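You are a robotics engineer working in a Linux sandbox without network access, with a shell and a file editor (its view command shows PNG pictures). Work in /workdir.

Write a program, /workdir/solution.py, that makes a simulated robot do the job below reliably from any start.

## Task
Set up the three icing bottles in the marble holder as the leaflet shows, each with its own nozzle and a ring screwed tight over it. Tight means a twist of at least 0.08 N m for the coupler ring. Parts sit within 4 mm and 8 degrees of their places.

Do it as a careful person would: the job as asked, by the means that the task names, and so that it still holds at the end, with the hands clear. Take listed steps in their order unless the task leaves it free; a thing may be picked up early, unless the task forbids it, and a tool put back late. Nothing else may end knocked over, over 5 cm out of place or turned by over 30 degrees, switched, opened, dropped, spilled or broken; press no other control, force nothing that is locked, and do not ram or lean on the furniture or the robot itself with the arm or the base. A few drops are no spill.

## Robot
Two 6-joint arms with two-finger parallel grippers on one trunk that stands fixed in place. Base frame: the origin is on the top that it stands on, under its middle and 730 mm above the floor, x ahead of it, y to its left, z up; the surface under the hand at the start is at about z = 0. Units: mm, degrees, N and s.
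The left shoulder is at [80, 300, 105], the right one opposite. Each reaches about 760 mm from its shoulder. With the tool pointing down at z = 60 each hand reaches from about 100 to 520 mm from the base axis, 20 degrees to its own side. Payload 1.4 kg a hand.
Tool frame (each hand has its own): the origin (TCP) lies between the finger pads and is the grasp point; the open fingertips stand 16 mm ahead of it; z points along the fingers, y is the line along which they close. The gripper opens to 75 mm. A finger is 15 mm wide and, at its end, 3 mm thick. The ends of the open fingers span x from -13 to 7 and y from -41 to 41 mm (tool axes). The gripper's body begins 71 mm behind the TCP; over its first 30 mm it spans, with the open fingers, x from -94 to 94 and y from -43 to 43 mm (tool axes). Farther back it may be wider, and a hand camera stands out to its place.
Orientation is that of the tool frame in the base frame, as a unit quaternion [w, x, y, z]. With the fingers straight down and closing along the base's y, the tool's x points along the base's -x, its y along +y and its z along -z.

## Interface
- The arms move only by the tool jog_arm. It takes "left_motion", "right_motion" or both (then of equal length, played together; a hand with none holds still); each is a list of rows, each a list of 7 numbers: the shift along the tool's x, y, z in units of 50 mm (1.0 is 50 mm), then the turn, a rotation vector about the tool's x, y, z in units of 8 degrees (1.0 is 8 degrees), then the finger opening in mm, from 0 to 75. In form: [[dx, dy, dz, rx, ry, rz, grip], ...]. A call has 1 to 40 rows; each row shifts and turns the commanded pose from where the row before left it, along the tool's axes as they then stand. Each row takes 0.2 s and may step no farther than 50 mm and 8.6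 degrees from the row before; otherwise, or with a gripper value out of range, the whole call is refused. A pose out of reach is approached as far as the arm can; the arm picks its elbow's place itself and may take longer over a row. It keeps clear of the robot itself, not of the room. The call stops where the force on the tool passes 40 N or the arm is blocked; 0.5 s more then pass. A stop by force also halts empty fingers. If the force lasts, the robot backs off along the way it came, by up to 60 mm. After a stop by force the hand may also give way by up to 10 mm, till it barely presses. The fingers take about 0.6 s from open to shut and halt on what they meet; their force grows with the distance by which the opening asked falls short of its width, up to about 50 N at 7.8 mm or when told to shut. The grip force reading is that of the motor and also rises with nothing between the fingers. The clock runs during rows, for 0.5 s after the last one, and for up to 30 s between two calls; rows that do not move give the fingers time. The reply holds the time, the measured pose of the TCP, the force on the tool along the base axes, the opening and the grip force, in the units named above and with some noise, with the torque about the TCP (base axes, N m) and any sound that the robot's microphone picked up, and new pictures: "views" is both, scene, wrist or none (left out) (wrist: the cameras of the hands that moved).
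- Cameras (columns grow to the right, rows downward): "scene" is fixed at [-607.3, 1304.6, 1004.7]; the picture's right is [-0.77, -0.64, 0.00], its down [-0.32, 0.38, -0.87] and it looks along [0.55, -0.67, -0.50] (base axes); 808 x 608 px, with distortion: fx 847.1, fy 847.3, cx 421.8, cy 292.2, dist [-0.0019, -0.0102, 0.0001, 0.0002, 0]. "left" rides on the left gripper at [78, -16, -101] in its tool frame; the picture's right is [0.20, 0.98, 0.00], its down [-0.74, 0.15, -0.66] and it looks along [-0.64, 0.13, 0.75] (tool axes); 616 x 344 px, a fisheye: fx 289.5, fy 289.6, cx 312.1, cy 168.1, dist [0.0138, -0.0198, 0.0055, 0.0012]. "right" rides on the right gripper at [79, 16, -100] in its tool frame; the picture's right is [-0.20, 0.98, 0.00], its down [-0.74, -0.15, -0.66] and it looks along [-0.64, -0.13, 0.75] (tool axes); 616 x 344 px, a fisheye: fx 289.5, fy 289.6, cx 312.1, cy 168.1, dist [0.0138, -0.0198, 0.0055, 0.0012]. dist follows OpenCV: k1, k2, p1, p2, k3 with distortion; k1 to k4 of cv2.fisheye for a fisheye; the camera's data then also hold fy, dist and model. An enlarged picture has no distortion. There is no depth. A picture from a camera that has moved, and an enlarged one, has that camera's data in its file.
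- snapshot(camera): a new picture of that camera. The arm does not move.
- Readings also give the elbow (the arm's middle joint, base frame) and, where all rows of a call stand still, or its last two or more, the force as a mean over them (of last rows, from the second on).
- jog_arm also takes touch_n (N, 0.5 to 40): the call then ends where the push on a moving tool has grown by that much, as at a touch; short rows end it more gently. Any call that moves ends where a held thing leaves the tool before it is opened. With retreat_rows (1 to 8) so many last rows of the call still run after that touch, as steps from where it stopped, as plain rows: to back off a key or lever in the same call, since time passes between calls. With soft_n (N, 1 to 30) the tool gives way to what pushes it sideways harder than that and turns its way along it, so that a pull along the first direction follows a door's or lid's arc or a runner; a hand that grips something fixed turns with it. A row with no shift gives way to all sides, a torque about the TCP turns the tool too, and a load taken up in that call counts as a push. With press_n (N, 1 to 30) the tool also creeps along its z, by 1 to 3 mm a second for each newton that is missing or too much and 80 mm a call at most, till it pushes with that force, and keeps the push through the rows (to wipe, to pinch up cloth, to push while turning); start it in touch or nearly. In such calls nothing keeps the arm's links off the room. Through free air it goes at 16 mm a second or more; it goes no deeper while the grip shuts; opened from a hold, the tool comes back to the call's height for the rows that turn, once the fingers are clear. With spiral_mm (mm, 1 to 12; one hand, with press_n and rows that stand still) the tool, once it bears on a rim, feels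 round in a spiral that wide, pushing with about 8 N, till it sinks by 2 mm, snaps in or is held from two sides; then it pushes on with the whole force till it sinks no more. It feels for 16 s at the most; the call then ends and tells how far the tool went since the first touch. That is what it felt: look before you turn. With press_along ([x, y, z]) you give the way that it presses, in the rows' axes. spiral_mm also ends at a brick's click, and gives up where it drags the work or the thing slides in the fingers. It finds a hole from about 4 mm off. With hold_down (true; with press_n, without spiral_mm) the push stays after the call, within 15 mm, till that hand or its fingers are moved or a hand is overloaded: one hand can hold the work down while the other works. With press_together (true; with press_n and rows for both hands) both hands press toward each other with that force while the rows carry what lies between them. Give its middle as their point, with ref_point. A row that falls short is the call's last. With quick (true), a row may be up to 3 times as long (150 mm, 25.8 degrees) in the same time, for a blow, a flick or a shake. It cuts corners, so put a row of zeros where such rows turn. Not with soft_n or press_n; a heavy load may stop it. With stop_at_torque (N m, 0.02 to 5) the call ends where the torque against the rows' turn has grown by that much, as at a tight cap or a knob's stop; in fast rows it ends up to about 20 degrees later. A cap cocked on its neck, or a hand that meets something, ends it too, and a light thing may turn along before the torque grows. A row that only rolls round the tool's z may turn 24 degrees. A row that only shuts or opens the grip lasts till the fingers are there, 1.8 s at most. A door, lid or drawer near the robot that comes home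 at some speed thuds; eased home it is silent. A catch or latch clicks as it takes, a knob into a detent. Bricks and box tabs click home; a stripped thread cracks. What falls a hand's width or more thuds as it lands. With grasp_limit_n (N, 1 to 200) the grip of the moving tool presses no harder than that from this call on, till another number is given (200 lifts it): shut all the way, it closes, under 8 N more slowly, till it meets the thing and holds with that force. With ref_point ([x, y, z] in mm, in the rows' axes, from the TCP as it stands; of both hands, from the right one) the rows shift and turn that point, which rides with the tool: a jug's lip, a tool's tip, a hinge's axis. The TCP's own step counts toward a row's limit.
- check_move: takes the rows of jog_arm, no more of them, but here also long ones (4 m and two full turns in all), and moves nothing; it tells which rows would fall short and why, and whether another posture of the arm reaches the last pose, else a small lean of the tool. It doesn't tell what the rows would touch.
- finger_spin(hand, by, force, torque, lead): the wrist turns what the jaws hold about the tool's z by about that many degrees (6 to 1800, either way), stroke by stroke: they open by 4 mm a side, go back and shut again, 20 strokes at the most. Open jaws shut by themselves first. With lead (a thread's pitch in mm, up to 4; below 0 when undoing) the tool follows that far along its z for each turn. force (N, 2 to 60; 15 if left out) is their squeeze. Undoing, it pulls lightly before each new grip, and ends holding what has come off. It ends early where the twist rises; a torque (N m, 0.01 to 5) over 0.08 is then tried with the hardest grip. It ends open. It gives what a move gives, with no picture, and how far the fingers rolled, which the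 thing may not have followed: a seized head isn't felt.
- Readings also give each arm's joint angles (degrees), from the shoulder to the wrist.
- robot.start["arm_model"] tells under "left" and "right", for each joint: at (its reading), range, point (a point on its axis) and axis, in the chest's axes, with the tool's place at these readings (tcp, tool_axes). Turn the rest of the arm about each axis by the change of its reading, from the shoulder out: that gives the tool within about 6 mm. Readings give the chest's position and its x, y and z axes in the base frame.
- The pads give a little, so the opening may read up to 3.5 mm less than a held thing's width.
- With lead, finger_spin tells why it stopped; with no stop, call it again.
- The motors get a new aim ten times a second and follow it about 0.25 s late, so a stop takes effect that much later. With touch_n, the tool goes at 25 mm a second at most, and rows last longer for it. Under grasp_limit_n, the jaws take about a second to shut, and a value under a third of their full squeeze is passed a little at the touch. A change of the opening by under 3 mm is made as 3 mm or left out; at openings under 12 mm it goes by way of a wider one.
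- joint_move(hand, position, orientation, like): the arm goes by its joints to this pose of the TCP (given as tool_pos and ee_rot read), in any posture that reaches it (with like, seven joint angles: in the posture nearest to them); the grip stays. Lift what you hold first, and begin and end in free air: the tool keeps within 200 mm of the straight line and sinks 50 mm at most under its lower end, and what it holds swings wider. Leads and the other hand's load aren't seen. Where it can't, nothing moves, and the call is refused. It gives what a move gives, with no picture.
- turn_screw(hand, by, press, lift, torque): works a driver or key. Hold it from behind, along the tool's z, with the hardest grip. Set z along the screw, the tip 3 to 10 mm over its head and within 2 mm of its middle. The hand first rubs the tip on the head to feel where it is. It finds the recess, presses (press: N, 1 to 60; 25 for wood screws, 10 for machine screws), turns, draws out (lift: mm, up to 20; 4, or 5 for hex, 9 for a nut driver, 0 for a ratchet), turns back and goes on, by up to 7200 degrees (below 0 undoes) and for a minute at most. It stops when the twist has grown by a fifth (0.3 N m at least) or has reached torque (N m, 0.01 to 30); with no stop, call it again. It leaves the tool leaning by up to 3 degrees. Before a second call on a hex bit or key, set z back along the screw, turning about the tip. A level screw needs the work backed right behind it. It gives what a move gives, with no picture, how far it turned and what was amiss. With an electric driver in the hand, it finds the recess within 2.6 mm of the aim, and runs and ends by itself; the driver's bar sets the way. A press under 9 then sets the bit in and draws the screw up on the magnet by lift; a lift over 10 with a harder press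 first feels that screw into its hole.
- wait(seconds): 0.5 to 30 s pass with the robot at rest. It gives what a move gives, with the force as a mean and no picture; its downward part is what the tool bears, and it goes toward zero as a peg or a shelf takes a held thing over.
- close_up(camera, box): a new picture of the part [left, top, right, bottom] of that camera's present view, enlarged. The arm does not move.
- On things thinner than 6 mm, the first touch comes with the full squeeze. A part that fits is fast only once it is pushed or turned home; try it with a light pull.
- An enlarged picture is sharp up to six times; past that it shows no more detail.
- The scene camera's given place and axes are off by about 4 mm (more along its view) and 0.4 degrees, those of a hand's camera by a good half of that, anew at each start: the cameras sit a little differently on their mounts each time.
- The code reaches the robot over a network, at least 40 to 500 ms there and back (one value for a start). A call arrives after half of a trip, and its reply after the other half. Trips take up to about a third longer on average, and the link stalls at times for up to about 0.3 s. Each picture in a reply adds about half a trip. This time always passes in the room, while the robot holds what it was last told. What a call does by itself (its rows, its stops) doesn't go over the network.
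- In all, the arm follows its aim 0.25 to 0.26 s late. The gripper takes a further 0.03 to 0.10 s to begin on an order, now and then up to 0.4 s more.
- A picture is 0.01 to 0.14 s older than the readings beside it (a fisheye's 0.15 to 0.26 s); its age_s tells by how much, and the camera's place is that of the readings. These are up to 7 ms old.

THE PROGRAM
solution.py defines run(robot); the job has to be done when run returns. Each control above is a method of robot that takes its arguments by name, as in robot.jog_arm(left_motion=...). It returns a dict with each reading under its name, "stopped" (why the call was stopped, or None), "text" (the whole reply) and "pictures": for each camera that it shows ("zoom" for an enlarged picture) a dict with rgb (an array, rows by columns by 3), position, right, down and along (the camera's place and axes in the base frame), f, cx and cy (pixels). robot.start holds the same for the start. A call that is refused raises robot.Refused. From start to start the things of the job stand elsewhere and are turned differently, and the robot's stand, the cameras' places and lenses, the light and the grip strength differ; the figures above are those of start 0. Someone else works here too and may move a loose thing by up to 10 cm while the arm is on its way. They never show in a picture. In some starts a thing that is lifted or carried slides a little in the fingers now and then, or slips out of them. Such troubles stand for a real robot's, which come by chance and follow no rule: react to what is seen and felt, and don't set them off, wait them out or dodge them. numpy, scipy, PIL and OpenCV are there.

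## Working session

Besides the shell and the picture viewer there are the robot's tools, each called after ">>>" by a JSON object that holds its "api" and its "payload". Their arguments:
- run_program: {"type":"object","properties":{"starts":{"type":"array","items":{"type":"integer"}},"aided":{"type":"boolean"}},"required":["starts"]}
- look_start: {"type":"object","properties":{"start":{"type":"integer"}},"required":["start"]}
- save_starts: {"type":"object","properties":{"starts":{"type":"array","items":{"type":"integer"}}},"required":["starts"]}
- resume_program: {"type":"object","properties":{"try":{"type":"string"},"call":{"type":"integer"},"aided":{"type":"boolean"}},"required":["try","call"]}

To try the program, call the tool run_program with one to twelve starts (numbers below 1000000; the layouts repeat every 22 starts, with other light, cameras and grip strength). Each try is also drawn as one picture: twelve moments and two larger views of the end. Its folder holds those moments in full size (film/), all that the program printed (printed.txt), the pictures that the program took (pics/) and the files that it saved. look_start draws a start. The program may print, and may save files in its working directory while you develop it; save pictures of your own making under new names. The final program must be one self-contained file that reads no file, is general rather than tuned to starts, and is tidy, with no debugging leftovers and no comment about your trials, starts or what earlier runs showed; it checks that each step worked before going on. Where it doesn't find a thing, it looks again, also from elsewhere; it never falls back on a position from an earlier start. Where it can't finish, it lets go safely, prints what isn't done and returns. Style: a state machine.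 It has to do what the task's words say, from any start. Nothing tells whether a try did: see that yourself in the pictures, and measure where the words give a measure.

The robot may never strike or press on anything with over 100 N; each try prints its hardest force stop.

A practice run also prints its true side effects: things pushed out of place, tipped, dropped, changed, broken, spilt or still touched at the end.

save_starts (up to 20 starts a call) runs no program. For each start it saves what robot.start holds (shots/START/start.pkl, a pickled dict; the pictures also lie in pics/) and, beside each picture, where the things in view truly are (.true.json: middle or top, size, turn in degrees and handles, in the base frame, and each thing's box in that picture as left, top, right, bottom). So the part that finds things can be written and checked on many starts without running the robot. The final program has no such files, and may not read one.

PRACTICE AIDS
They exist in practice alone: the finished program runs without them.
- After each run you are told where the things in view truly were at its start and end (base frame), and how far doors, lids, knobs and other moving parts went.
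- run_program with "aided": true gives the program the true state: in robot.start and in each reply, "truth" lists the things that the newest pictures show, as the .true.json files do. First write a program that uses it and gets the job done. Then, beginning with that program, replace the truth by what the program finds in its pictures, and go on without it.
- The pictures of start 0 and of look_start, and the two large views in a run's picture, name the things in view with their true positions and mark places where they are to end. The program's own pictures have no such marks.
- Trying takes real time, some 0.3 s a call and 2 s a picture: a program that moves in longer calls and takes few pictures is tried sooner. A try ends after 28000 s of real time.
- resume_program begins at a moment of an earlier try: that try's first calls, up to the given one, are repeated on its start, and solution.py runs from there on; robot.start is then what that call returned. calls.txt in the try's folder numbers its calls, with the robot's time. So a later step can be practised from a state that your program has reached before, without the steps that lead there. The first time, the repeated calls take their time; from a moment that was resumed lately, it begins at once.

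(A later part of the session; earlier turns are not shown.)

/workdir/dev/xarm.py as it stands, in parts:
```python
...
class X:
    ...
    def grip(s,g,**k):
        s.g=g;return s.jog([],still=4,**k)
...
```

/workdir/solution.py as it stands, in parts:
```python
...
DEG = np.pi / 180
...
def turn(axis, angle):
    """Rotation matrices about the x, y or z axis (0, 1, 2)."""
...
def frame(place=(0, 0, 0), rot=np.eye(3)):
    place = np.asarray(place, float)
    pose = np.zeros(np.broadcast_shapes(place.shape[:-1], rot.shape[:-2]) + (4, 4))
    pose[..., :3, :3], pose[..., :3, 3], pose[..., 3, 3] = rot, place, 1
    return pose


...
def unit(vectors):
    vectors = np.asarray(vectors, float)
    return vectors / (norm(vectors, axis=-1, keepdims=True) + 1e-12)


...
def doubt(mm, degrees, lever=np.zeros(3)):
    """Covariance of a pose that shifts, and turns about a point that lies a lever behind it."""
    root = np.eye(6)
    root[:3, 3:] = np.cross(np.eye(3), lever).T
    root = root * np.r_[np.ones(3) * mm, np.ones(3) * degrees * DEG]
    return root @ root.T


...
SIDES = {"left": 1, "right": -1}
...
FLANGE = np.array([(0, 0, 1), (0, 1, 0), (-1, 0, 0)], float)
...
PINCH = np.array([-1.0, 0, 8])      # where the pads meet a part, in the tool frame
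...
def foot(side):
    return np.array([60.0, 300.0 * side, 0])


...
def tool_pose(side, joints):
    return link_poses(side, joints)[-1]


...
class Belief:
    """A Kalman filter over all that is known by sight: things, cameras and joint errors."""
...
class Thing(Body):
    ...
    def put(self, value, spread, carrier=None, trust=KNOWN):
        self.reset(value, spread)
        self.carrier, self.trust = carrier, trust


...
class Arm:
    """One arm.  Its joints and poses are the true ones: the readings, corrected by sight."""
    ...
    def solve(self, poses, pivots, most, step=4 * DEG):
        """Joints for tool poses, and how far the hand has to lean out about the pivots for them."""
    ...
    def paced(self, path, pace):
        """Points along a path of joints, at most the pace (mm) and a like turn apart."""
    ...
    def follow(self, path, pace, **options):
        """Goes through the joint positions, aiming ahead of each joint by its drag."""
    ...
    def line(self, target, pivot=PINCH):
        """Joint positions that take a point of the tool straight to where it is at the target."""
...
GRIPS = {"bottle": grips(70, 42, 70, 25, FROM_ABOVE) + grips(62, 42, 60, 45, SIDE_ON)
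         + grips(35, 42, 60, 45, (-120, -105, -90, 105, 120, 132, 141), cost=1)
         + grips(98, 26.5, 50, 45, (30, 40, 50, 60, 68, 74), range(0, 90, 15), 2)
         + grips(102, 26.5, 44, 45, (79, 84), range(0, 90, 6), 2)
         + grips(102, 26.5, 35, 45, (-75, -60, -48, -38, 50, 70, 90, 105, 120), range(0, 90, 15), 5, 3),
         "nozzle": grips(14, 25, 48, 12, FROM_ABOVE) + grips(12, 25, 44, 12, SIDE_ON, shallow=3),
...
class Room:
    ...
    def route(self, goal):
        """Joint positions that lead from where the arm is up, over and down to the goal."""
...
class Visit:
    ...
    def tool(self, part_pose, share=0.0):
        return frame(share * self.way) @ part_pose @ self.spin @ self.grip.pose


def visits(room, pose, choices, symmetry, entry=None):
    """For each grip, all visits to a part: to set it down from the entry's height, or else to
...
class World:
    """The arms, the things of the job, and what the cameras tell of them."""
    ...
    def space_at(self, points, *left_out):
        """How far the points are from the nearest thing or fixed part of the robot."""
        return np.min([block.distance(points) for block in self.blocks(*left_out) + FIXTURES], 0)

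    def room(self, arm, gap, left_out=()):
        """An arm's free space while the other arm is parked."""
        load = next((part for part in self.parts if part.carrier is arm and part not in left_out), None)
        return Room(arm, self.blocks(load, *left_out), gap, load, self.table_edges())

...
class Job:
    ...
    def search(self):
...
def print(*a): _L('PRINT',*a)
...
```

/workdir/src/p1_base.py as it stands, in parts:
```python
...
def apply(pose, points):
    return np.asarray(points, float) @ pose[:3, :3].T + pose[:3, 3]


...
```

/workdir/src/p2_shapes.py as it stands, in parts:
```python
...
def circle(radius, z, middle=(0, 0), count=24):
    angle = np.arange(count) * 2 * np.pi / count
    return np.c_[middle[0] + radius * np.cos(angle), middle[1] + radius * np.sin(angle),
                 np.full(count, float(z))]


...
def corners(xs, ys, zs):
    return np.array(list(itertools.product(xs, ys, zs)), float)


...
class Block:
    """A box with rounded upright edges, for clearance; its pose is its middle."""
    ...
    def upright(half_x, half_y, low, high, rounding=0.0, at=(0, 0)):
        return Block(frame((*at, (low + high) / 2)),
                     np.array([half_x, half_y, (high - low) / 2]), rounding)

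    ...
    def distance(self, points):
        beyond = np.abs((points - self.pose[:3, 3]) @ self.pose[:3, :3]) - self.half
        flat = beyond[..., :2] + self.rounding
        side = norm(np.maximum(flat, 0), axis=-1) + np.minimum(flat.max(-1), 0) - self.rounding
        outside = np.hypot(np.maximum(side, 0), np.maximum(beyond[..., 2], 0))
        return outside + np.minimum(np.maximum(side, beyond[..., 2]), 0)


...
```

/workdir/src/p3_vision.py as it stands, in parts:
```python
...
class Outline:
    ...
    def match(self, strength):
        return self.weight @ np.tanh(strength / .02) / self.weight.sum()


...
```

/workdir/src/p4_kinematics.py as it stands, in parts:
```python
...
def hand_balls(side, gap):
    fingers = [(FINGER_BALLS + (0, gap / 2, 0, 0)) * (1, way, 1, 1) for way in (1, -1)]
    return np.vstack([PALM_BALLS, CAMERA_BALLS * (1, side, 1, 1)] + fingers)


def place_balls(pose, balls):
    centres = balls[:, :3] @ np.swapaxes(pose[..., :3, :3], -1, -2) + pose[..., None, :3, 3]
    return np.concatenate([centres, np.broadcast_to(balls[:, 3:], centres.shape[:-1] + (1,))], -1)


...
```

View /workdir/runs/036_start127/film.png

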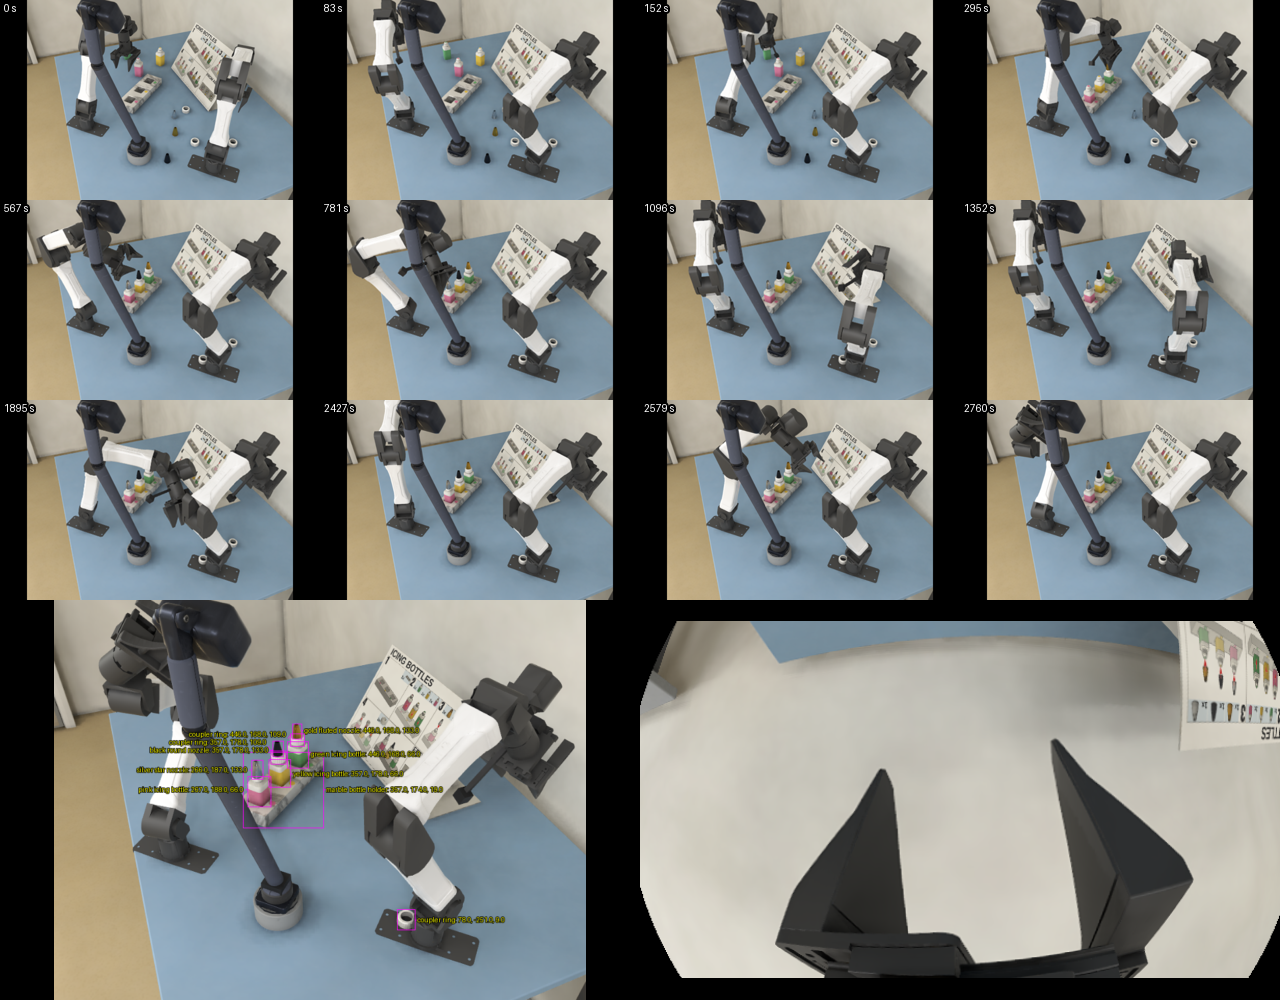

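```bash
cd /workdir/dev && grep -n "" ../runs/036_start127/calls.txt | sed -n '1,3p;795,800p' ; wc -l ../runs/036_start127/calls.txt; grep -E " 252[0-9]\.| 253[0-9]\." ../runs/036_start127/calls.txt; cat > exp.py <<'EOF'


def run(robot):
    np.set_printoptions(precision=1,suppress=True,linewidth=220)
    robot.start={**robot.wait(seconds=.5),'pictures':robot.snapshot(camera='scene')['pictures']}
    known=set(robot.start)
    log=open('log.txt','w')
    class R:
        start=robot.start;Refused=robot.Refused
        def jog_arm(s,**k):
            c=robot.check_move(**{a:b for a,b in k.items() if 'motion' in a})
            print('CHECK',[x for x in c if x not in known],c['text'][:500].replace('\n',' | '),file=log)
            r=robot.jog_arm(**k)
            extra=[l for l in r['text'].split('\n') if l.split(':')[0] not in known]
            print('JOG',r['left_tool_pos'],r['left_ft_force'],r['left_wrist_torque'],r['stopped'],{x:r[x] for x in r if x not in known},extra,file=log,flush=True)
            return r
    arm=Arm(R(),'left',Belief());arm.grip=58
    p=arm.pose;goal=np.array([81,-235,21.])
    for share in (.3,.45,.6,.7,.8,.9,1):
        arm.follow(arm.line(frame(share*(goal-p[:3,3]))@p),6)
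        print('  aim',tool_pose(1,arm.aim)[:3,3],(arm.aim-arm.reading)/DEG,arm.reading/DEG,file=log)
        if np.abs(arm.aim-arm.reading).max()>8*DEG: break
    robot.close_up(camera='scene',box=[300,200,700,500])
EOF
cat ../src/p*.py exp.py > ../solution.py
```

```text
1:1 0.8 s jog_arm
2:2 4.4 s jog_arm
3:3 5.2 s jog_arm
795:795 2304.9 s jog_arm
796:796 2312.3 s jog_arm
797:797 2313.4 s wait
798:798 2313.4 s snapshot
799:799 2315.1 s jog_arm
800:800 2316.2 s jog_arm
1005 ../runs/036_start127/calls.txt
885 2524.8 s jog_arm
886 2526.2 s jog_arm
887 2527.0 s jog_arm
888 2529.1 s jog_arm
889 2530.4 s jog_arm
890 2531.8 s jog_arm
891 2533.2 s jog_arm
892 2534.6 s jog_arm
893 2535.3 s jog_arm
894 2536.6 s jog_arm
895 2538.5 s jog_arm
```

>>> {"api": "resume_program", "payload": {"try": "036_start127", "call": 887}}

```text
start 127: the program ran to its end; ended at 2543 s after 17 calls; force stops 0; side effects: none; picture: runs/037_start127/film.png
truly, at the start (base frame, mm): marble bottle holder middle [357.0, 174.0, 19.0], turned -6.0 degrees; pink icing bottle middle [519.0, 267.0, 56.0], turned 6.0 degrees; silver star nozzle middle [272.0, -49.0, 21.0], turned 100.0 degrees; yellow icing bottle middle [670.0, 201.0, 56.0], turned -107.0 degrees; black round nozzle middle [21.0, -117.0, 21.0], turned -48.0 degrees; green icing bottle middle [653.0, 419.0, 56.0], turned -132.0 degrees; gold fluted nozzle middle [171.0, -93.0, 21.0], turned -10.0 degrees; coupler ring middle [213.0, -343.0, 9.0], turned 106.0 degrees; coupler ring middle [334.0, -85.0, 9.0], turned 152.0 degrees; coupler ring middle [154.0, -191.0, 9.0], turned -108.0 degrees; leaflet middle [583.0, -97.0, 133.0], turned -132.0 degrees
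truly, at the end (base frame, mm): marble bottle holder middle [357.0, 174.0, 19.0], turned -6.0 degrees; pink icing bottle middle [267.0, 188.0, 66.0], turned -7.0 degrees; silver star nozzle middle [266.0, 187.0, 133.0], turned 129.0 degrees; yellow icing bottle middle [357.0, 178.0, 66.0], turned -100.0 degrees; green icing bottle middle [446.0, 168.0, 66.0], turned 170.0 degrees; gold fluted nozzle middle [446.0, 168.0, 133.0], turned 36.0 degrees; coupler ring middle [446.0, 168.0, 109.0], turned -175.0 degrees; coupler ring middle [78.0, -251.0, 9.0], turned -97.0 degrees
```

```bash
cd /workdir; cut -c1-700 runs/037_start127/log.txt
```

```text
CHECK ['every row is in reach'] every row is in reach
JOG [97.1, -177.4, 90.2] [0.2, 0.9, -0.4] [0.0, -0.01, -0.04] None {"left joints allow a turn about the tool's z of": [90.0, -140.0]} ["left joints allow a turn about the tool's z of: [90.0, -140.0]"]
  aim [  96.5 -175.9   87.7] [-0.1 -0.2  0.8 -0.7  0.3 -0.3] [-81.4  15.5  16.3  10.8 -17.6  22.3]
CHECK ['every row is in reach'] every row is in reach
JOG [94.0, -190.0, 78.2] [-0.1, 0.4, 0.0] [-0.03, 0.0, -0.03] None {"left joints allow a turn about the tool's z of": [0.0, -130.0]} ["left joints allow a turn about the tool's z of: [0.0, -130.0]"]
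  aim [  93.2 -188.6   73.4] [-0.1  0.1  1.  -1.1  0.3 -0.3] [-82.1  18.8  14.9   8.7 -17.1  21.7]
CHECK ['left hand would fall short'] left hand would fall short: row 2, 3, 4 (row 2: the arm would meet the robot's body; short by 6.0 mm and 0.0 degrees; no clear posture reaches the last pose from here)
JOG [93.3, -190.6, 77.6] [0.1, 4.4, 1.0] [-0.02, 0.02, -0.07] None {'left hand out of reach, approached as far as the arm can': "row 2 (row 2: the arm would meet the robot's body; short by 6.0 mm and 0.0 degrees)", "left joints allow a turn about the tool's z of": [0.0, -110.0]} ["left hand out of reach, approached as far as the arm can: row 2 (row 2: the arm would meet the robot's body; short by 6.0 mm and 0.0 degrees)", "left joints allow a turn about the tool's z of: [0.0, -110.0]"]
  aim [  89.9 -201.2   59.1] [-0.7  3.2  0.3 -4.2  0.7 -0.7] [-82.3  19.2  14.1   9.6 -17.   21.6]
CHECK ['left hand would fall short'] left hand would fall short: row 5, 6 (row 5: the arm would meet the robot's body; short by 6.0 mm and 0.0 degrees; no clear posture reaches the last pose from here)
JOG [92.6, -198.8, 80.2] [0.8, 1.1, 0.6] [-0.02, 0.01, 0.02] None {'left hand out of reach, approached as far as the arm can': "row 5 (row 5: the arm would meet the robot's body; short by 6.0 mm and 0.0 degrees)", "left joints allow a turn about the tool's z of": [0.0, -90.0]} ["left hand out of reach, approached as far as the arm can: row 5 (row 5: the arm would meet the robot's body; short by 6.0 mm and 0.0 degrees)", "left joints allow a turn about the tool's z of: [0.0, -90.0]"]
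  aim [  87.7 -209.7   49.6] [-0.9  4.7  0.4 -4.8  0.9 -0.8] [-82.5  20.2  12.8   8.9 -16.8  21.4]
CHECK ['left hand would fall short'] left hand would fall short: row 7, 8 (row 7: the arm would meet the robot's body; short by 6.0 mm and 0.0 degrees; no clear posture reaches the last pose from here)
JOG [92.2, -204.2, 80.1] [0.6, 0.9, 0.2] [0.02, -0.02, 0.02] None {'left hand out of reach, approached as far as the arm can': "row 7 (row 7: the arm would meet the robot's body; short by 6.0 mm and 0.0 degrees)", "left joints allow a turn about the tool's z of": [0.0, -70.0]} ["left hand out of reach, approached as far as the arm can: row 7 (row 7: the arm would meet the robot's body; short by 6.0 mm and 0.0 degrees)", "left joints allow a turn about the tool's z of: [0.0, -70.0]"]
  aim [  85.4 -218.1   40.1] [-1.1  6.3  0.3 -6.   0.7 -0.8] [-82.8  21.1  11.7   8.8 -16.3  21.1]
CHECK ['left hand would fall short'] left hand would fall short: row 9, 10 (row 9: the arm would meet the robot's body; short by 6.0 mm and 0.0 degrees; no clear posture reaches the last pose from here; it does with the tool turned by [-14.0, 19.0, -18.0] degrees about the base axes)
JOG [91.1, -210.7, 80.6] [-0.6, 0.8, -0.6] [0.01, -0.01, 0.0] None {'left hand out of reach, approached as far as the arm can': "row 9 (row 9: the arm would meet the robot's body; short by 6.0 mm and 0.0 degrees)", "left joints allow a turn about the tool's z of": [0.0, -60.0]} ["left hand out of reach, approached as far as the arm can: row 9 (row 9: the arm would meet the robot's body; short by 6.0 mm and 0.0 degrees)", "left joints allow a turn about the tool's z of: [0.0, -60.0]"]
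  aim [  83.2 -226.6   30.5] [-1.2  7.6  0.5 -7.4  0.7 -0.9] [-83.1  22.3  10.    9.1 -16.   20.9]
CHECK ['left hand would fall short'] left hand would fall short: row 11, 12 (row 11: the arm would meet the robot's body; short by 6.0 mm and 0.0 degrees; no clear posture reaches the last pose from here; it does with the tool turned by [-14.0, 19.0, -18.0] degrees about the base axes)
JOG [89.4, -218.1, 81.9] [0.4, 0.3, 0.7] [-0.02, -0.03, -0.04] None {'left hand out of reach, approached as far as the arm can': "row 11 (row 11: the arm would meet the robot's body; short by 5.0 mm and 0.0 degrees)", "left joints allow a turn about the tool's z of": [0.0, -50.0]} ["left hand out of reach, approached as far as the arm can: row 11 (row 11: the arm would meet the robot's body; short by 5.0 mm and 0.0 degrees)", "left joints allow a turn about the tool's z of: [0.0, -50.0]"]
```

```bash
cd /workdir/dev && cat > exp.py <<'EOF'


def run(robot):
    import re,pickle
    np.set_printoptions(precision=1,suppress=True,linewidth=220)
    log=open('log.txt','w');out=[]
    st=robot.wait(seconds=.5)
    def probe(name,a,b,pitch,gap,roll=0):
        side=SIDES[name]
        here=frame(st[name+'_tool_pos'],Rotation.from_quat(np.roll(st[name+'_ee_rot'],-1)).as_matrix())
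        a,b=np.array(a,float),np.array(b,float);x,y,_=b-foot(side)
        rot=turn(2,np.arctan2(y,x))@turn(1,pitch*DEG)@FLANGE@turn(2,roll*DEG)
        poses=np.array([here,frame((a[0],a[1],max(a[2],130)),rot)]+[frame(p,rot) for p in np.linspace(a,b,39)])
        steps=inv(poses[:-1])@poses[1:]
        rows=np.c_[steps[:,:3,3]/50,Rotation.from_matrix(steps[:,:3,:3]).as_rotvec()/(8*DEG),np.full(40,gap)]
        t=robot.check_move(**{name+'_motion':rows.tolist()})['text']
        m=re.search(r'\(row (\d+): ([^;]*); short by ([\d.]+)',t)
        if m:
            k=int(m[1]);p=frame(-float(m[3])*unit(b-a))@poses[k]
            print(name,a,b,pitch,gap,roll,'row',k,p[:3,3],m[2][-22:],file=log,flush=True);out.append((name,k,p,gap,m[2]))
        else: print(name,a,b,pitch,gap,roll,'free' if 'every' in t else t[:100],file=log,flush=True)
    for x,y in ((60,-170),(60,-185),(60,-200),(60,-215),(90,-205),(105,-210),(115,-210),(125,-210),(30,-205)):
        probe('left',(x,y,110),(x,y,18),70,0)
    for z in (18,40,60):
        for gap in (0,58):
            probe('left',(60,-140,z),(60,-230,z),70,gap)
            probe('left',(180,-220,z),(90,-220,z),70,gap)
    probe('right',(200,-220,18),(90,-220,18),100,0)
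    probe('right',(70,-110,18),(70,-210,18),100,0)
    probe('right',(70,-110,18),(70,-210,18),100,58,80)
    for name,s in SIDES.items():
        for gap in (0,58):
            probe(name,(140,0,18),(40,0,18),80,gap)
            probe(name,(0,140*s,18),(0,40*s,18),60,gap)
            probe(name,(100,100*s,18),(25,25*s,18),60,gap)
    pickle.dump(out,open('probe.pkl','wb'))
EOF
cat ../src/p*.py exp.py > ../solution.py
```

```text
(no output)
```

>>> {"api": "resume_program", "payload": {"try": "036_start127", "call": 887}}

```text
start 127: the program ran to its end; ended at 2530 s after 37 calls; force stops 0; side effects: none; picture: runs/038_start127/film.png
truly, at the start (base frame, mm): marble bottle holder middle [357.0, 174.0, 19.0], turned -6.0 degrees; pink icing bottle middle [519.0, 267.0, 56.0], turned 6.0 degrees; silver star nozzle middle [272.0, -49.0, 21.0], turned 100.0 degrees; yellow icing bottle middle [670.0, 201.0, 56.0], turned -107.0 degrees; black round nozzle middle [21.0, -117.0, 21.0], turned -48.0 degrees; green icing bottle middle [653.0, 419.0, 56.0], turned -132.0 degrees; gold fluted nozzle middle [171.0, -93.0, 21.0], turned -10.0 degrees; coupler ring middle [213.0, -343.0, 9.0], turned 106.0 degrees; coupler ring middle [334.0, -85.0, 9.0], turned 152.0 degrees; coupler ring middle [154.0, -191.0, 9.0], turned -108.0 degrees; leaflet middle [583.0, -97.0, 133.0], turned -132.0 degrees
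truly, at the end (base frame, mm): marble bottle holder middle [357.0, 174.0, 19.0], turned -6.0 degrees; pink icing bottle middle [267.0, 188.0, 66.0], turned -7.0 degrees; silver star nozzle middle [266.0, 187.0, 133.0], turned 129.0 degrees; yellow icing bottle middle [357.0, 178.0, 66.0], turned -100.0 degrees; green icing bottle middle [446.0, 168.0, 66.0], turned 170.0 degrees; gold fluted nozzle middle [446.0, 168.0, 133.0], turned 36.0 degrees; coupler ring middle [446.0, 168.0, 109.0], turned -175.0 degrees; coupler ring middle [78.0, -251.0, 9.0], turned -97.0 degrees
```

```bash
cd /workdir; cut -c1-200 runs/038_start127/log.txt | tr -s ' '
```

```text
left [ 60. -170. 110.] [ 60. -170. 18.] 70 0 0 row 25 [ 60. -170. 59.3] uld meet the other arm
left [ 60. -185. 110.] [ 60. -185. 18.] 70 0 0 row 1 [ 60. -185. 141.] uld meet the other arm
left [ 60. -200. 110.] [ 60. -200. 18.] 70 0 0 row 1 [ 60. -200. 149.] uld meet the other arm
left [ 60. -215. 110.] [ 60. -215. 18.] 70 0 0 row 1 [ 60. -215. 160.] uld meet the other arm
left [ 90. -205. 110.] [ 90. -205. 18.] 70 0 0 row 1 [ 90. -205. 146.] uld meet the other arm
left [ 105. -210. 110.] [ 105. -210. 18.] 70 0 0 row 1 [ 105. -210. 144.] uld meet the other arm
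left [ 115. -210. 110.] [ 115. -210. 18.] 70 0 0 row 1 [ 115. -210. 134.] pose from this posture
left [ 125. -210. 110.] [ 125. -210. 18.] 70 0 0 row 1 [ 125. -210. 135.] (1 is at the shoulder)
left [ 30. -205. 110.] [ 30. -205. 18.] 70 0 0 row 1 [ 30. -205. 159.] uld meet the other arm
left [ 60. -140. 18.] [ 60. -230. 18.] 70 0 0 row 14 [ 60. -164.4 18. ] uld meet the other arm
left [ 180. -220. 18.] [ 90. -220. 18.] 70 0 0 row 1 [ 197. -220. 130.] pose from this posture
left [ 60. -140. 18.] [ 60. -230. 18.] 70 58 0 row 14 [ 60. -164.4 18. ] uld meet the other arm
left [ 180. -220. 18.] [ 90. -220. 18.] 70 58 0 row 1 [ 197. -220. 130.] pose from this posture
left [ 60. -140. 40.] [ 60. -230. 40.] 70 0 0 row 15 [ 60. -166.8 40. ] uld meet the other arm
left [ 180. -220. 40.] [ 90. -220. 40.] 70 0 0 row 1 [ 197. -220. 130.] pose from this posture
left [ 60. -140. 40.] [ 60. -230. 40.] 70 58 0 row 15 [ 60. -166.8 40. ] uld meet the other arm
left [ 180. -220. 40.] [ 90. -220. 40.] 70 58 0 row 1 [ 197. -220. 130.] pose from this posture
left [ 60. -140. 60.] [ 60. -230. 60.] 70 0 0 row 17 [ 60. -172.5 60. ] uld meet the other arm
left [ 180. -220. 60.] [ 90. -220. 60.] 70 0 0 row 1 [ 197. -220. 130.] pose from this posture
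left [ 60. -140. 60.] [ 60. -230. 60.] 70 58 0 row 17 [ 60. -172.5 60. ] uld meet the other arm
left [ 180. -220. 60.] [ 90. -220. 60.] 70 58 0 row 1 [ 197. -220. 130.] pose from this posture
right [ 200. -220. 18.] [ 90. -220. 18.] 100 0 0 row 12 [ 175.1 -220. 18. ] meet the robot's body
right [ 70. -110. 18.] [ 70. -210. 18.] 100 0 0 row 1 [ 70. 171. 130.] (1 is at the shoulder)
right [ 70. -110. 18.] [ 70. -210. 18.] 100 58 80 row 1 [ 70. 186. 130.] (1 is at the shoulder)
left [140. 0. 18.] [40. 0. 18.] 80 0 0 row 20 [95.6 0. 18. ] meet the robot's body
left [ 0. 140. 18.] [ 0. 40. 18.] 60 0 0 row 1 [ 0. 284. 130.] meet the robot's body
left [100. 100. 18.] [25. 25. 18.] 60 0 0 row 2 [133.9 133.9 18. ] meet the robot's body
left [140. 0. 18.] [40. 0. 18.] 80 58 0 row 20 [95.6 0. 18. ] meet the robot's body
left [ 0. 140. 18.] [ 0. 40. 18.] 60 58 0 row 1 [ 0. 284. 130.] meet the robot's body
left [100. 100. 18.] [25. 25. 18.] 60 58 0 row 2 [133.9 133.9 18. ] meet the robot's body
right [140. 0. 18.] [40. 0. 18.] 80 0 0 row 1 [347. 0. 130.] uld meet the other arm
right [ 0. -140. 18.] [ 0. -40. 18.] 60 0 0 row 1 [ 0. -431. 130.] (1 is at the shoulder)
right [ 100. -100. 18.] [ 25. -25. 18.] 60 0 0 row 1 [ 153. -153. 130.] uld meet the other arm
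right [140. 0. 18.] [40. 0. 18.] 80 58 0 row 1 [347. 0. 130.] uld meet the other arm
right [ 0. -140. 18.] [ 0. -40. 18.] 60 58 0 row 1 [ 0. -431. 130.] (1 is at the shoulder)
right [ 100. -100. 18.] [ 25. -25. 18.] 60 58 0 row 1 [ 153. -153. 130.] uld meet the other arm
```

```bash
cd /workdir/dev && cat > exp.py <<'EOF'


def run(robot):
    import re,pickle
    out=[]
    robot.start={**robot.wait(seconds=.5),'pictures':robot.snapshot(camera='scene')['pictures']}
    w=World(robot);w.table[:]=True;rng=np.random.default_rng(1)
    part=next(p for p in w.parts if p.name=='ring')
    while len(out)<330:
        c,r=((60,-300),170) if rng.random()<.7 else ((0,0),130)
        xy=(c+rng.uniform(-r,r,2))*(1,rng.choice((1,1,-1)))
        if xy[0]<-40 or w.space_at(np.r_[xy,20],part)<16: continue
        part.put(frame((*xy,0)),doubt(1,1))
        for arm in w.arms:
            vs=sorted((v for o in visits(w.room(arm,0,[part]),part.pose,GRIPS['ring'],24) for v in o if v.cost<12),key=lambda v:v.cost)
            if not vs: continue
            for v in (vs[0],vs[rng.integers(len(vs))]):
                try:
                    T=np.array([v.tool(part.pose,s) for s in np.linspace(1,0,20)])
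                    J,l=arm.solve(T,T[:,:3,3]+T[:,:3,:3]@PINCH,35*DEG,DEG)
                    if np.isinf(l).any(): continue
                    path=np.vstack([arm.joints,w.room(arm,58).route(J[0])])
                except Setback: continue
                pace=30
                while len(P:=arm.paced(path,pace))>21: pace*=1.1
                J=np.vstack([arm.joints,P,J[1:]]);poses=tool_pose(arm.side,J)
                steps=inv(poses[:-1])@poses[1:]
                rows=np.c_[steps[:,:3,3]/50,Rotation.from_matrix(steps[:,:3,:3]).as_rotvec()/(8*DEG),np.full(len(steps),v.grip.opening)]
                t=robot.check_move(**{arm.name+'_motion':rows.tolist()})['text']
                out.append((arm.side,xy,v.cost,v is vs[0],J,len(P),t))
    pickle.dump(out,open('probe.pkl','wb'))
EOF
cat ../src/p*.py exp.py > ../solution.py
```

```text
(no output)
```

>>> {"api": "resume_program", "payload": {"try": "035_start127", "call": 796}}

```text
start 127: the program ran to its end; ended at 2400 s after 332 calls; force stops 0; side effects: none; picture: runs/039_start127/film.png
truly, at the start (base frame, mm): marble bottle holder middle [357.0, 174.0, 19.0], turned -6.0 degrees; pink icing bottle middle [519.0, 267.0, 56.0], turned 6.0 degrees; silver star nozzle middle [272.0, -49.0, 21.0], turned 100.0 degrees; yellow icing bottle middle [670.0, 201.0, 56.0], turned -107.0 degrees; black round nozzle middle [21.0, -117.0, 21.0], turned -48.0 degrees; green icing bottle middle [653.0, 419.0, 56.0], turned -132.0 degrees; gold fluted nozzle middle [171.0, -93.0, 21.0], turned -10.0 degrees; coupler ring middle [213.0, -343.0, 9.0], turned 106.0 degrees; coupler ring middle [334.0, -85.0, 9.0], turned 152.0 degrees; coupler ring middle [154.0, -191.0, 9.0], turned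 -108.0 degrees; leaflet middle [583.0, -97.0, 133.0], turned -132.0 degrees
truly, at the end (base frame, mm): marble bottle holder middle [357.0, 174.0, 19.0], turned -6.0 degrees; pink icing bottle middle [267.0, 188.0, 66.0], turned -7.0 degrees; silver star nozzle middle [266.0, 187.0, 133.0], turned 129.0 degrees; yellow icing bottle middle [357.0, 178.0, 66.0], turned -100.0 degrees; black round nozzle middle [357.0, 178.0, 133.0], turned 50.0 degrees; green icing bottle middle [447.0, 168.0, 66.0], turned 170.0 degrees; gold fluted nozzle middle [446.0, 168.0, 133.0], turned 36.0 degrees; coupler ring middle [357.0, 178.0, 109.0], turned 169.0 degrees; coupler ring middle [447.0, 168.0, 109.0], turned -175.0 degrees; coupler ring middle [78.0, -251.0, 9.0], turned -97.0 degrees
```

```bash
cd /workdir/dev && export OMP_NUM_THREADS=1 && cat > pr.py <<'EOF'
from load import *
import re
D=pickle.load(open('/workdir/runs/039_start127/probe.pkl','rb'))
im=np.full((900,1500,3),255,np.uint8)
def px(x,y): return int(300+abs(y)*2.4),int(620-x*2.4)
cv2.rectangle(im,px(22,198),px(98,402),(0,0,0));cv2.circle(im,px(60,300),84,(0,0,0));cv2.circle(im,px(0,0),125,(0,0,0))
C=Counter()
for side,xy,cost,best,J,n,t in D:
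    m=re.search(r'\(row (\d+): ([^;]*); short by ([\d.]+)',t)
    why=m[2][-20:]+(' route' if int(m[1])<=n else '') if m else 'ok'
    own=side*xy[1]>0
    C[why,best]+=1
    col=(0,160,0) if why=='ok' else (128,128,128) if 'route' in why else (0,0,255) if 'body' in why else (255,0,0)
    cv2.circle(im,px(*xy),(5 if best else 9) if own else (13 if best else 17),col,2)
print(C)
cv2.imwrite('/workdir/out/a.png',im[:780,150:])
EOF
python pr.py
```

```text
Counter({('ok', True): 132, ('ok', False): 93, ("eet the robot's body", False): 53, ("eet the robot's body", True): 47, ('d meet the other arm', True): 4, ('d meet the other arm route', False): 1})
```

View /workdir/out/a.png

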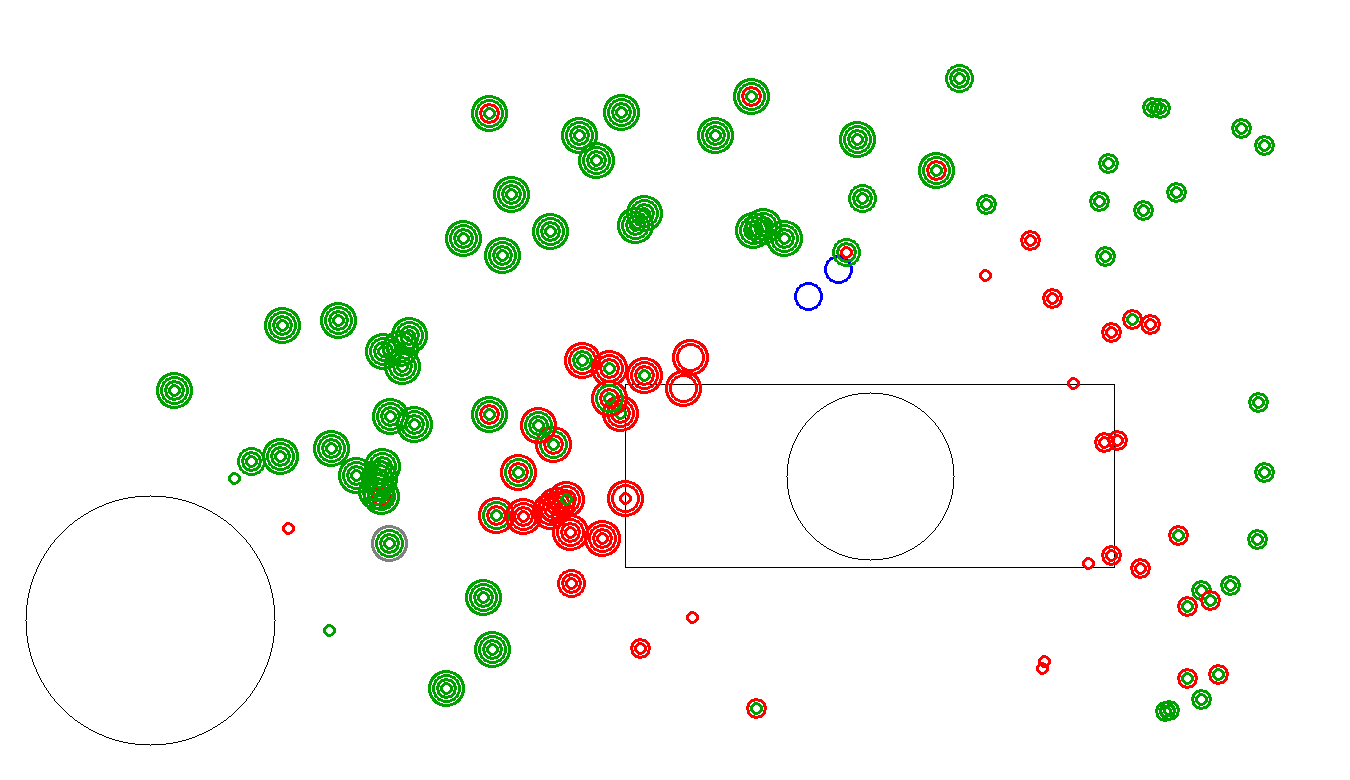

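```bash
cd /workdir/dev && export OMP_NUM_THREADS=1 && cat > pr2.py <<'EOF'
from load import *
import re
D=pickle.load(open('/workdir/runs/039_start127/probe.pkl','rb'))
rows=[]
for side,xy,cost,best,J,n,t in D:
    m=re.search(r'\(row (\d+): ([^;]*); short by ([\d.]+)',t)
    if m and 'body' not in m[2]: continue
    own=side*xy[1]>0
    if abs(xy[1])<120 or xy[0]>170: continue
    k=int(m[1]) if m else len(J)-1
    T=tool_pose(side,J[k]); s=np.sign(xy[1])
    box=Block.upright(38,102,0,55,at=(60,300*s))
    b=place_balls(T,hand_balls(side,56)); d=box.distance(b[:,:3])-b[:,3]
    rows.append((own,bool(m),d.min(),d.argmin(),T[:3,3]*(1,s,1),T[:3,2]*(1,s,1),T[:3,0]*(1,s,1),m and m[3]))
for own in (0,1):
  for bad in (0,1):
    R=sorted((r for r in rows if r[0]==own and r[1]==bad),key=lambda r:r[2])
    print('own',own,'refused',bad,len(R),np.array([r[2] for r in R]).round().astype(int)[:60])
    for r in (R[-7:] if bad else R[:7]): print('    %.0f ball %d'%r[2:4],*r[4:])
EOF
python pr2.py
```

```text
own 0 refused 0 31 [ 2  7 10 11 14 15 16 16 18 21 21 23 23 24 24 25 25 25 25 25 26 26 27 28 33 34 37 37 40 44 51]
    2 ball 41 [ 74.38 163.47  20.43] [-0.13  0.48 -0.87] [ 0.22 -0.84 -0.5 ] None
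    7 ball 41 [ 63.79 149.5   20.43] [-0.25  0.43 -0.87] [ 0.43 -0.75 -0.5 ] None
    10 ball 24 [ 95.18 186.57  19.69] [-0.31  0.53 -0.79] [ 0.39 -0.68 -0.62] None
    11 ball 24 [ 82.5  157.31  20.43] [-0.13  0.48 -0.87] [ 0.22 -0.84 -0.5 ] None
    14 ball 42 [-10.41 142.15  21.86] [-0.33  0.09 -0.94] [-0.91  0.24  0.34] None
    15 ball 24 [ 45.79 140.31  20.43] [-0.25  0.43 -0.87] [ 0.43 -0.75 -0.5 ] None
    16 ball 42 [162.69 199.31  21.18] [ 0.17  0.3  -0.94] [-0.47 -0.81 -0.34] None
own 0 refused 1 33 [-2  0  0  1  2  4  4  5  5  5  5  6  7  7  8  8  8  8  9  9  9  9 10 10 11 11 11 12 12 14 15 17 17]
    11 ball 18 [ 46.45 158.07  43.23] [-0.31  0.53 -0.79] [ 0.39 -0.68 -0.62] 7.0
    12 ball 38 [ 70.24 148.59  24.62] [-0.6   0.35 -0.72] [ 0.62 -0.36 -0.69] 7.0
    12 ball 16 [ 51.02 158.98  57.99] [-0.35  0.6  -0.72] [ 0.36 -0.62 -0.69] 5.0
    14 ball 35 [ 60.88 151.12  41.31] [-0.49  0.49 -0.72] [ 0.51 -0.51 -0.69] 5.0
    15 ball 16 [ 96.99 162.19  60.88] [ 0.16  0.59 -0.79] [-0.2  -0.76 -0.62] 3.0
    17 ball 35 [ 28.55 152.42  55.  ] [-0.31  0.53 -0.79] [ 0.39 -0.68 -0.62] 5.0
    17 ball 35 [ 28.55 152.42  55.  ] [-0.31  0.53 -0.79] [ 0.39 -0.68 -0.62] 5.0
own 1 refused 0 61 [ 1  1  3  5  6  7  7  8  9  9  9 11 11 12 13 15 15 15 16 17 17 18 19 19 20 21 23 23 23 23 24 24 25 26 28 29 30 31 33 33 37 38 40 43 43 43 44 44 44 44 44 45 47 47 48 49 49 50 56 62]
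    1 ball 44 [170.19 206.92  22.  ] [-0. -0. -1.] [ 0.71  0.71 -0.  ] None
    1 ball 11 [-24.37 125.85  20.43] [-0.43 -0.25 -0.87] [ 0.75  0.43 -0.5 ] None
    3 ball 32 [ 85.25 196.85  22.  ] [ 0. -0. -1.] [-0.71  0.71 -0.  ] None
    5 ball 22 [ 72.62 169.04  22.  ] [ 0. -0. -1.] [-0.5   0.87 -0.  ] None
    6 ball 39 [ 80.54 162.72  22.  ] [ 0.  0. -1.] [-0.71  0.71  0.  ] None
    7 ball 25 [ 16.68 449.52  21.7 ] [-0.17  0.04 -0.98] [ 0.95 -0.25 -0.17] None
    7 ball 25 [151.3  395.66  21.7 ] [ 0.    0.17 -0.98] [-0.   -0.98 -0.17] None
own 1 refused 1 61 [-3 -3 -3 -3 -3 -3 -3 -3 -3 -3 -3 -3 -3 -2 -1 -1 -1  0  1  2  2  2  2  3  3  3  4  4  4  5  6  6  8  9 10 10 10 10 11 11 11 12 12 14 15 15 16 16 18 19 19 26 26 26 34 36 37 44 57 57]
    34 ball 15 [157.36 367.62  75.05] [ 0. -0. -1.] [-0.71  0.71 -0.  ] 7.0
    36 ball 15 [152.26 289.56  81.68] [ 0.  0. -1.] [-0.87 -0.5  -0.  ] 4.0
    37 ball 15 [ 82.1  390.7  107.92] [-0.09  0.15 -0.98] [ 0.49 -0.85 -0.17] 6.0
    44 ball 15 [102.49 206.79 114.84] [-0. -0. -1.] [ 0.5   0.87 -0.  ] 7.0
    57 ball 32 [ 98.93 383.83 128.09] [ 0.01  0.02 -1.  ] [ 0.26 -0.97 -0.01] 5.0
    57 ball 32 [ 98.93 383.83 128.09] [ 0.01  0.02 -1.  ] [ 0.26 -0.97 -0.01] 5.0
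    61 ball 15 [ 73.02 396.34 134.65] [ 0.01  0.09 -1.  ] [-0.87 -0.5  -0.05] 7.0
```

```bash
cd /workdir/dev && export OMP_NUM_THREADS=1 && cat > pr2.py <<'EOF'
from load import *
import re
D=pickle.load(open('/workdir/runs/039_start127/probe.pkl','rb'))
S=[]
for side,xy,cost,best,J,n,t in D:
    m=re.search(r'\(row (\d+): ([^;]*); short by ([\d.]+)',t)
    if m and 'body' not in m[2]: continue
    if abs(xy[1])<120: continue
    k=int(m[1]) if m else len(J)-1
    T=tool_pose(side,J[k])
    if m: T=frame(-float(m[3])*unit((T-tool_pose(side,J[k-1]))[:3,3]))@T
    S.append((side*xy[1]>0,bool(m),np.sign(xy[1]),T,side,J[k]))
def dist(x0,yo,hx,hy,hz,own):
    P=corners(np.linspace(x0,7,16),(-28-yo,-28,28,28+yo),np.linspace(-70,16,12))
    d=np.array([(Block.upright(hx,hy,-20,hz,at=(60,300*s)).distance(apply(T,P)).min(),bad) for o,bad,s,T,*_ in S if o==own])
    return np.sort(d[d[:,1]==0,0]),np.sort(d[d[:,1]==1,0])
res=[]
for a in itertools.product((-30,-45,-60,-75,-94),(8,16,26),(36,),(100,),(45,55,65,75)):
    ok,bad=dist(*a,0);res.append((bad.std(),a,bad.mean().round(1),bad.max().round(1),ok[:3]))
for r in sorted(res,key=lambda r:r[0])[:6]: print(r)
a=sorted(res,key=lambda r:r[0])[0][1]
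for own in (0,1):
    ok,bad=dist(*a,own);print(own,'ok',ok[:20].round(),'bad',bad.round())
EOF
python pr2.py
```

```text
(np.float64(4.592269502746424), (-30, 16, 36, 100, 65), np.float64(-2.2), np.float64(11.5), array([-3.37, -1.58, -0.93]))
(np.float64(5.051205234190666), (-30, 26, 36, 100, 65), np.float64(-4.1), np.float64(3.7), array([-3.37, -2.44, -1.58]))
(np.float64(5.083172929475123), (-30, 16, 36, 100, 55), np.float64(0.7), np.float64(11.5), array([-3.37, -1.58, -0.93]))
(np.float64(5.231990898411293), (-30, 8, 36, 100, 65), np.float64(-0.0), np.float64(19.5), array([-3.37, -1.58,  3.07]))
(np.float64(5.504025376825365), (-30, 8, 36, 100, 55), np.float64(2.8), np.float64(19.5), array([-3.37, -1.58,  3.07]))
(np.float64(5.550666254497922), (-30, 16, 36, 100, 75), np.float64(-4.0), np.float64(11.5), array([-3.37, -1.58, -0.93]))
0 ok [-3. -2. -1.  5.  8.  8.  8.  9. 10. 13. 13. 15. 16. 17. 17. 18. 19. 21. 24. 24.] bad [-17.  -9.  -7.  -6.  -6.  -6.  -6.  -5.  -5.  -4.  -4.  -3.  -3.  -2.  -2.  -2.  -2.  -1.  -1.  -1.  -1.  -0.   0.   0.   0.   1.   1.   1.   1.   1.   2.   4.  11.]
1 ok [ 4.  5.  5.  6.  7.  8.  9. 10. 10. 11. 11. 11. 11. 13. 14. 16. 17. 18. 18. 18.] bad [-9. -7. -7. -7. -7. -7. -7. -7. -7. -7. -7. -7. -6. -6. -6. -5. -5. -5. -4. -4. -4. -3. -3. -1. -1. -1. -0.  0.  0.  1.  2.  3.  3.  4.  4.  5.  6.  6.  6.  8.  8.  9. 11. 11. 12. 15. 16. 17. 17.
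 18. 18. 18. 24. 25. 27. 29. 32. 41. 49. 51. 51. 57. 59. 80.]
```

```bash
cd /workdir/dev && python - <<'EOF'
import glob,re
n=0
for f in sorted(glob.glob('/workdir/runs/0[23]*/log.txt')):
    t0=None;hits=[];st=''
    for l in open(f):
        if l.startswith('STATE'): st=l.split()[1]
        m=re.match(r'\s+#(\d+) (\d+)s (\w) (\d+)rows (\[.*?\])',l)
        if m:
            t=int(m[2])
            if t0 is not None and t-t0+1<int(m[4])*.2+.5 and 'STOP' not in l: hits.append((st,m[1],m[3],m[4],t-t0,m[5]))
            t0=t
    n+=t0 is not None
    if hits: print(f.split('/')[3],len(hits),hits[:2])
print(n)
EOF
grep -n "jog(\|follow(\|\.jog" ../src/p*.py | cut -c1-150; sed -n 1,32p ../src/p1_base.py
```

```text
036_start127 39 [('drag_clear', '101', 'l', '16', 2, '[79.5, -228.9, 109.7]'), ('search', '112', 'l', '17', 2, '[160.1, -82.6, 382.7]')]
77
../src/p6_arm.py:75:    def jog(self, aims, **options):
../src/p6_arm.py:83:            self.read(self.robot.jog_arm(**{f"{self.name}_motion": rows.tolist()}, **options))
../src/p6_arm.py:100:    def follow(self, path, pace, **options):
../src/p6_arm.py:107:        stopped = self.jog(aims[1:] + [aims[-1], points[-1] + self.bias], **options)
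../src/p6_arm.py:113:        stopped = self.follow(path, pace)
../src/p6_arm.py:141:        self.jog([self.aim] * 4, grasp_limit_n=force)
../src/p8_world.py:157:        arm.jog([arm.aim], views="wrist")
../src/p9_job.py:177:        arm.follow(arm.line(visit.tool(drag_place(part, way))), 5)
../src/p9_job.py:179:        arm.follow(arm.line(frame(way) @ visit.tool(drag_place(part, way))), 5)
../src/p9_job.py:300:        arm.follow(arm.line(*self.over_target(height - 1.5)), 6)
../src/p9_job.py:309:            arm.follow([joints(above), joints(above, shift), joints(height - 2, shift),
../src/p9_job.py:388:        stopped = arm.follow(self.swing(start, end), 26, **options)
../src/p9_job.py:391:            arm.follow(self.swing(angle, angle + np.sign(end - start) * 9 * DEG), 8)
../src/p9_job.py:452:            arm.jog([arm.aim] * 3)
../src/p9_job.py:476:        arm.follow(arm.line(tool), 6)
"""Sets up three icing bottles in the marble holder, each with its nozzle and a tight ring.

The job is a state machine (class Job).  It rests on four layers:
  shapes    the parts and the gripper as convex solids, for seeing and for keeping clear
  vision    finds things by colour and measures them by fitting their outlines
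  planning  inverse kinematics, clearance, paths, grasps and screwing strokes
  arms      motion with friction compensation, calibrated against the holder
Lengths are in mm and angles in radians, unless a name says degrees.  A pose is a 4 x 4
matrix in the base frame; a part's origin is the middle of its underside.
"""
import itertools
from collections import Counter, deque
from contextlib import suppress
from dataclasses import dataclass, replace

import cv2
import numpy as np
from numpy.linalg import inv, norm
from scipy.spatial import ConvexHull, cKDTree
from scipy.spatial.transform import Rotation

# What the leaflet shows: each bottle stands by the dot of its colour and has its own nozzle.
NOZZLE_FOR = {"pink": "silver", "yellow": "black", "green": "gold"}
POCKET_X = {"pink": -90.0, "yellow": 0.0, "green": 90.0}
POCKET_Y, POCKET_FLOOR, HOLDER_TOP = 4.0, 10.0, 38.0
NECK_HEIGHT = 88.0                                  # where a bottle's square body ends
SEAT_HEIGHT = {"bottle": 0.0, "nozzle": 102.0, "ring": 96.5}    # over the pocket's floor
THREAD_DEPTH, THREAD_TURNS = 6.5, 2                 # from where a ring is set on to where it is home

DEG = np.pi / 180
UP = np.array([0.0, 0.0, 1.0])
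```

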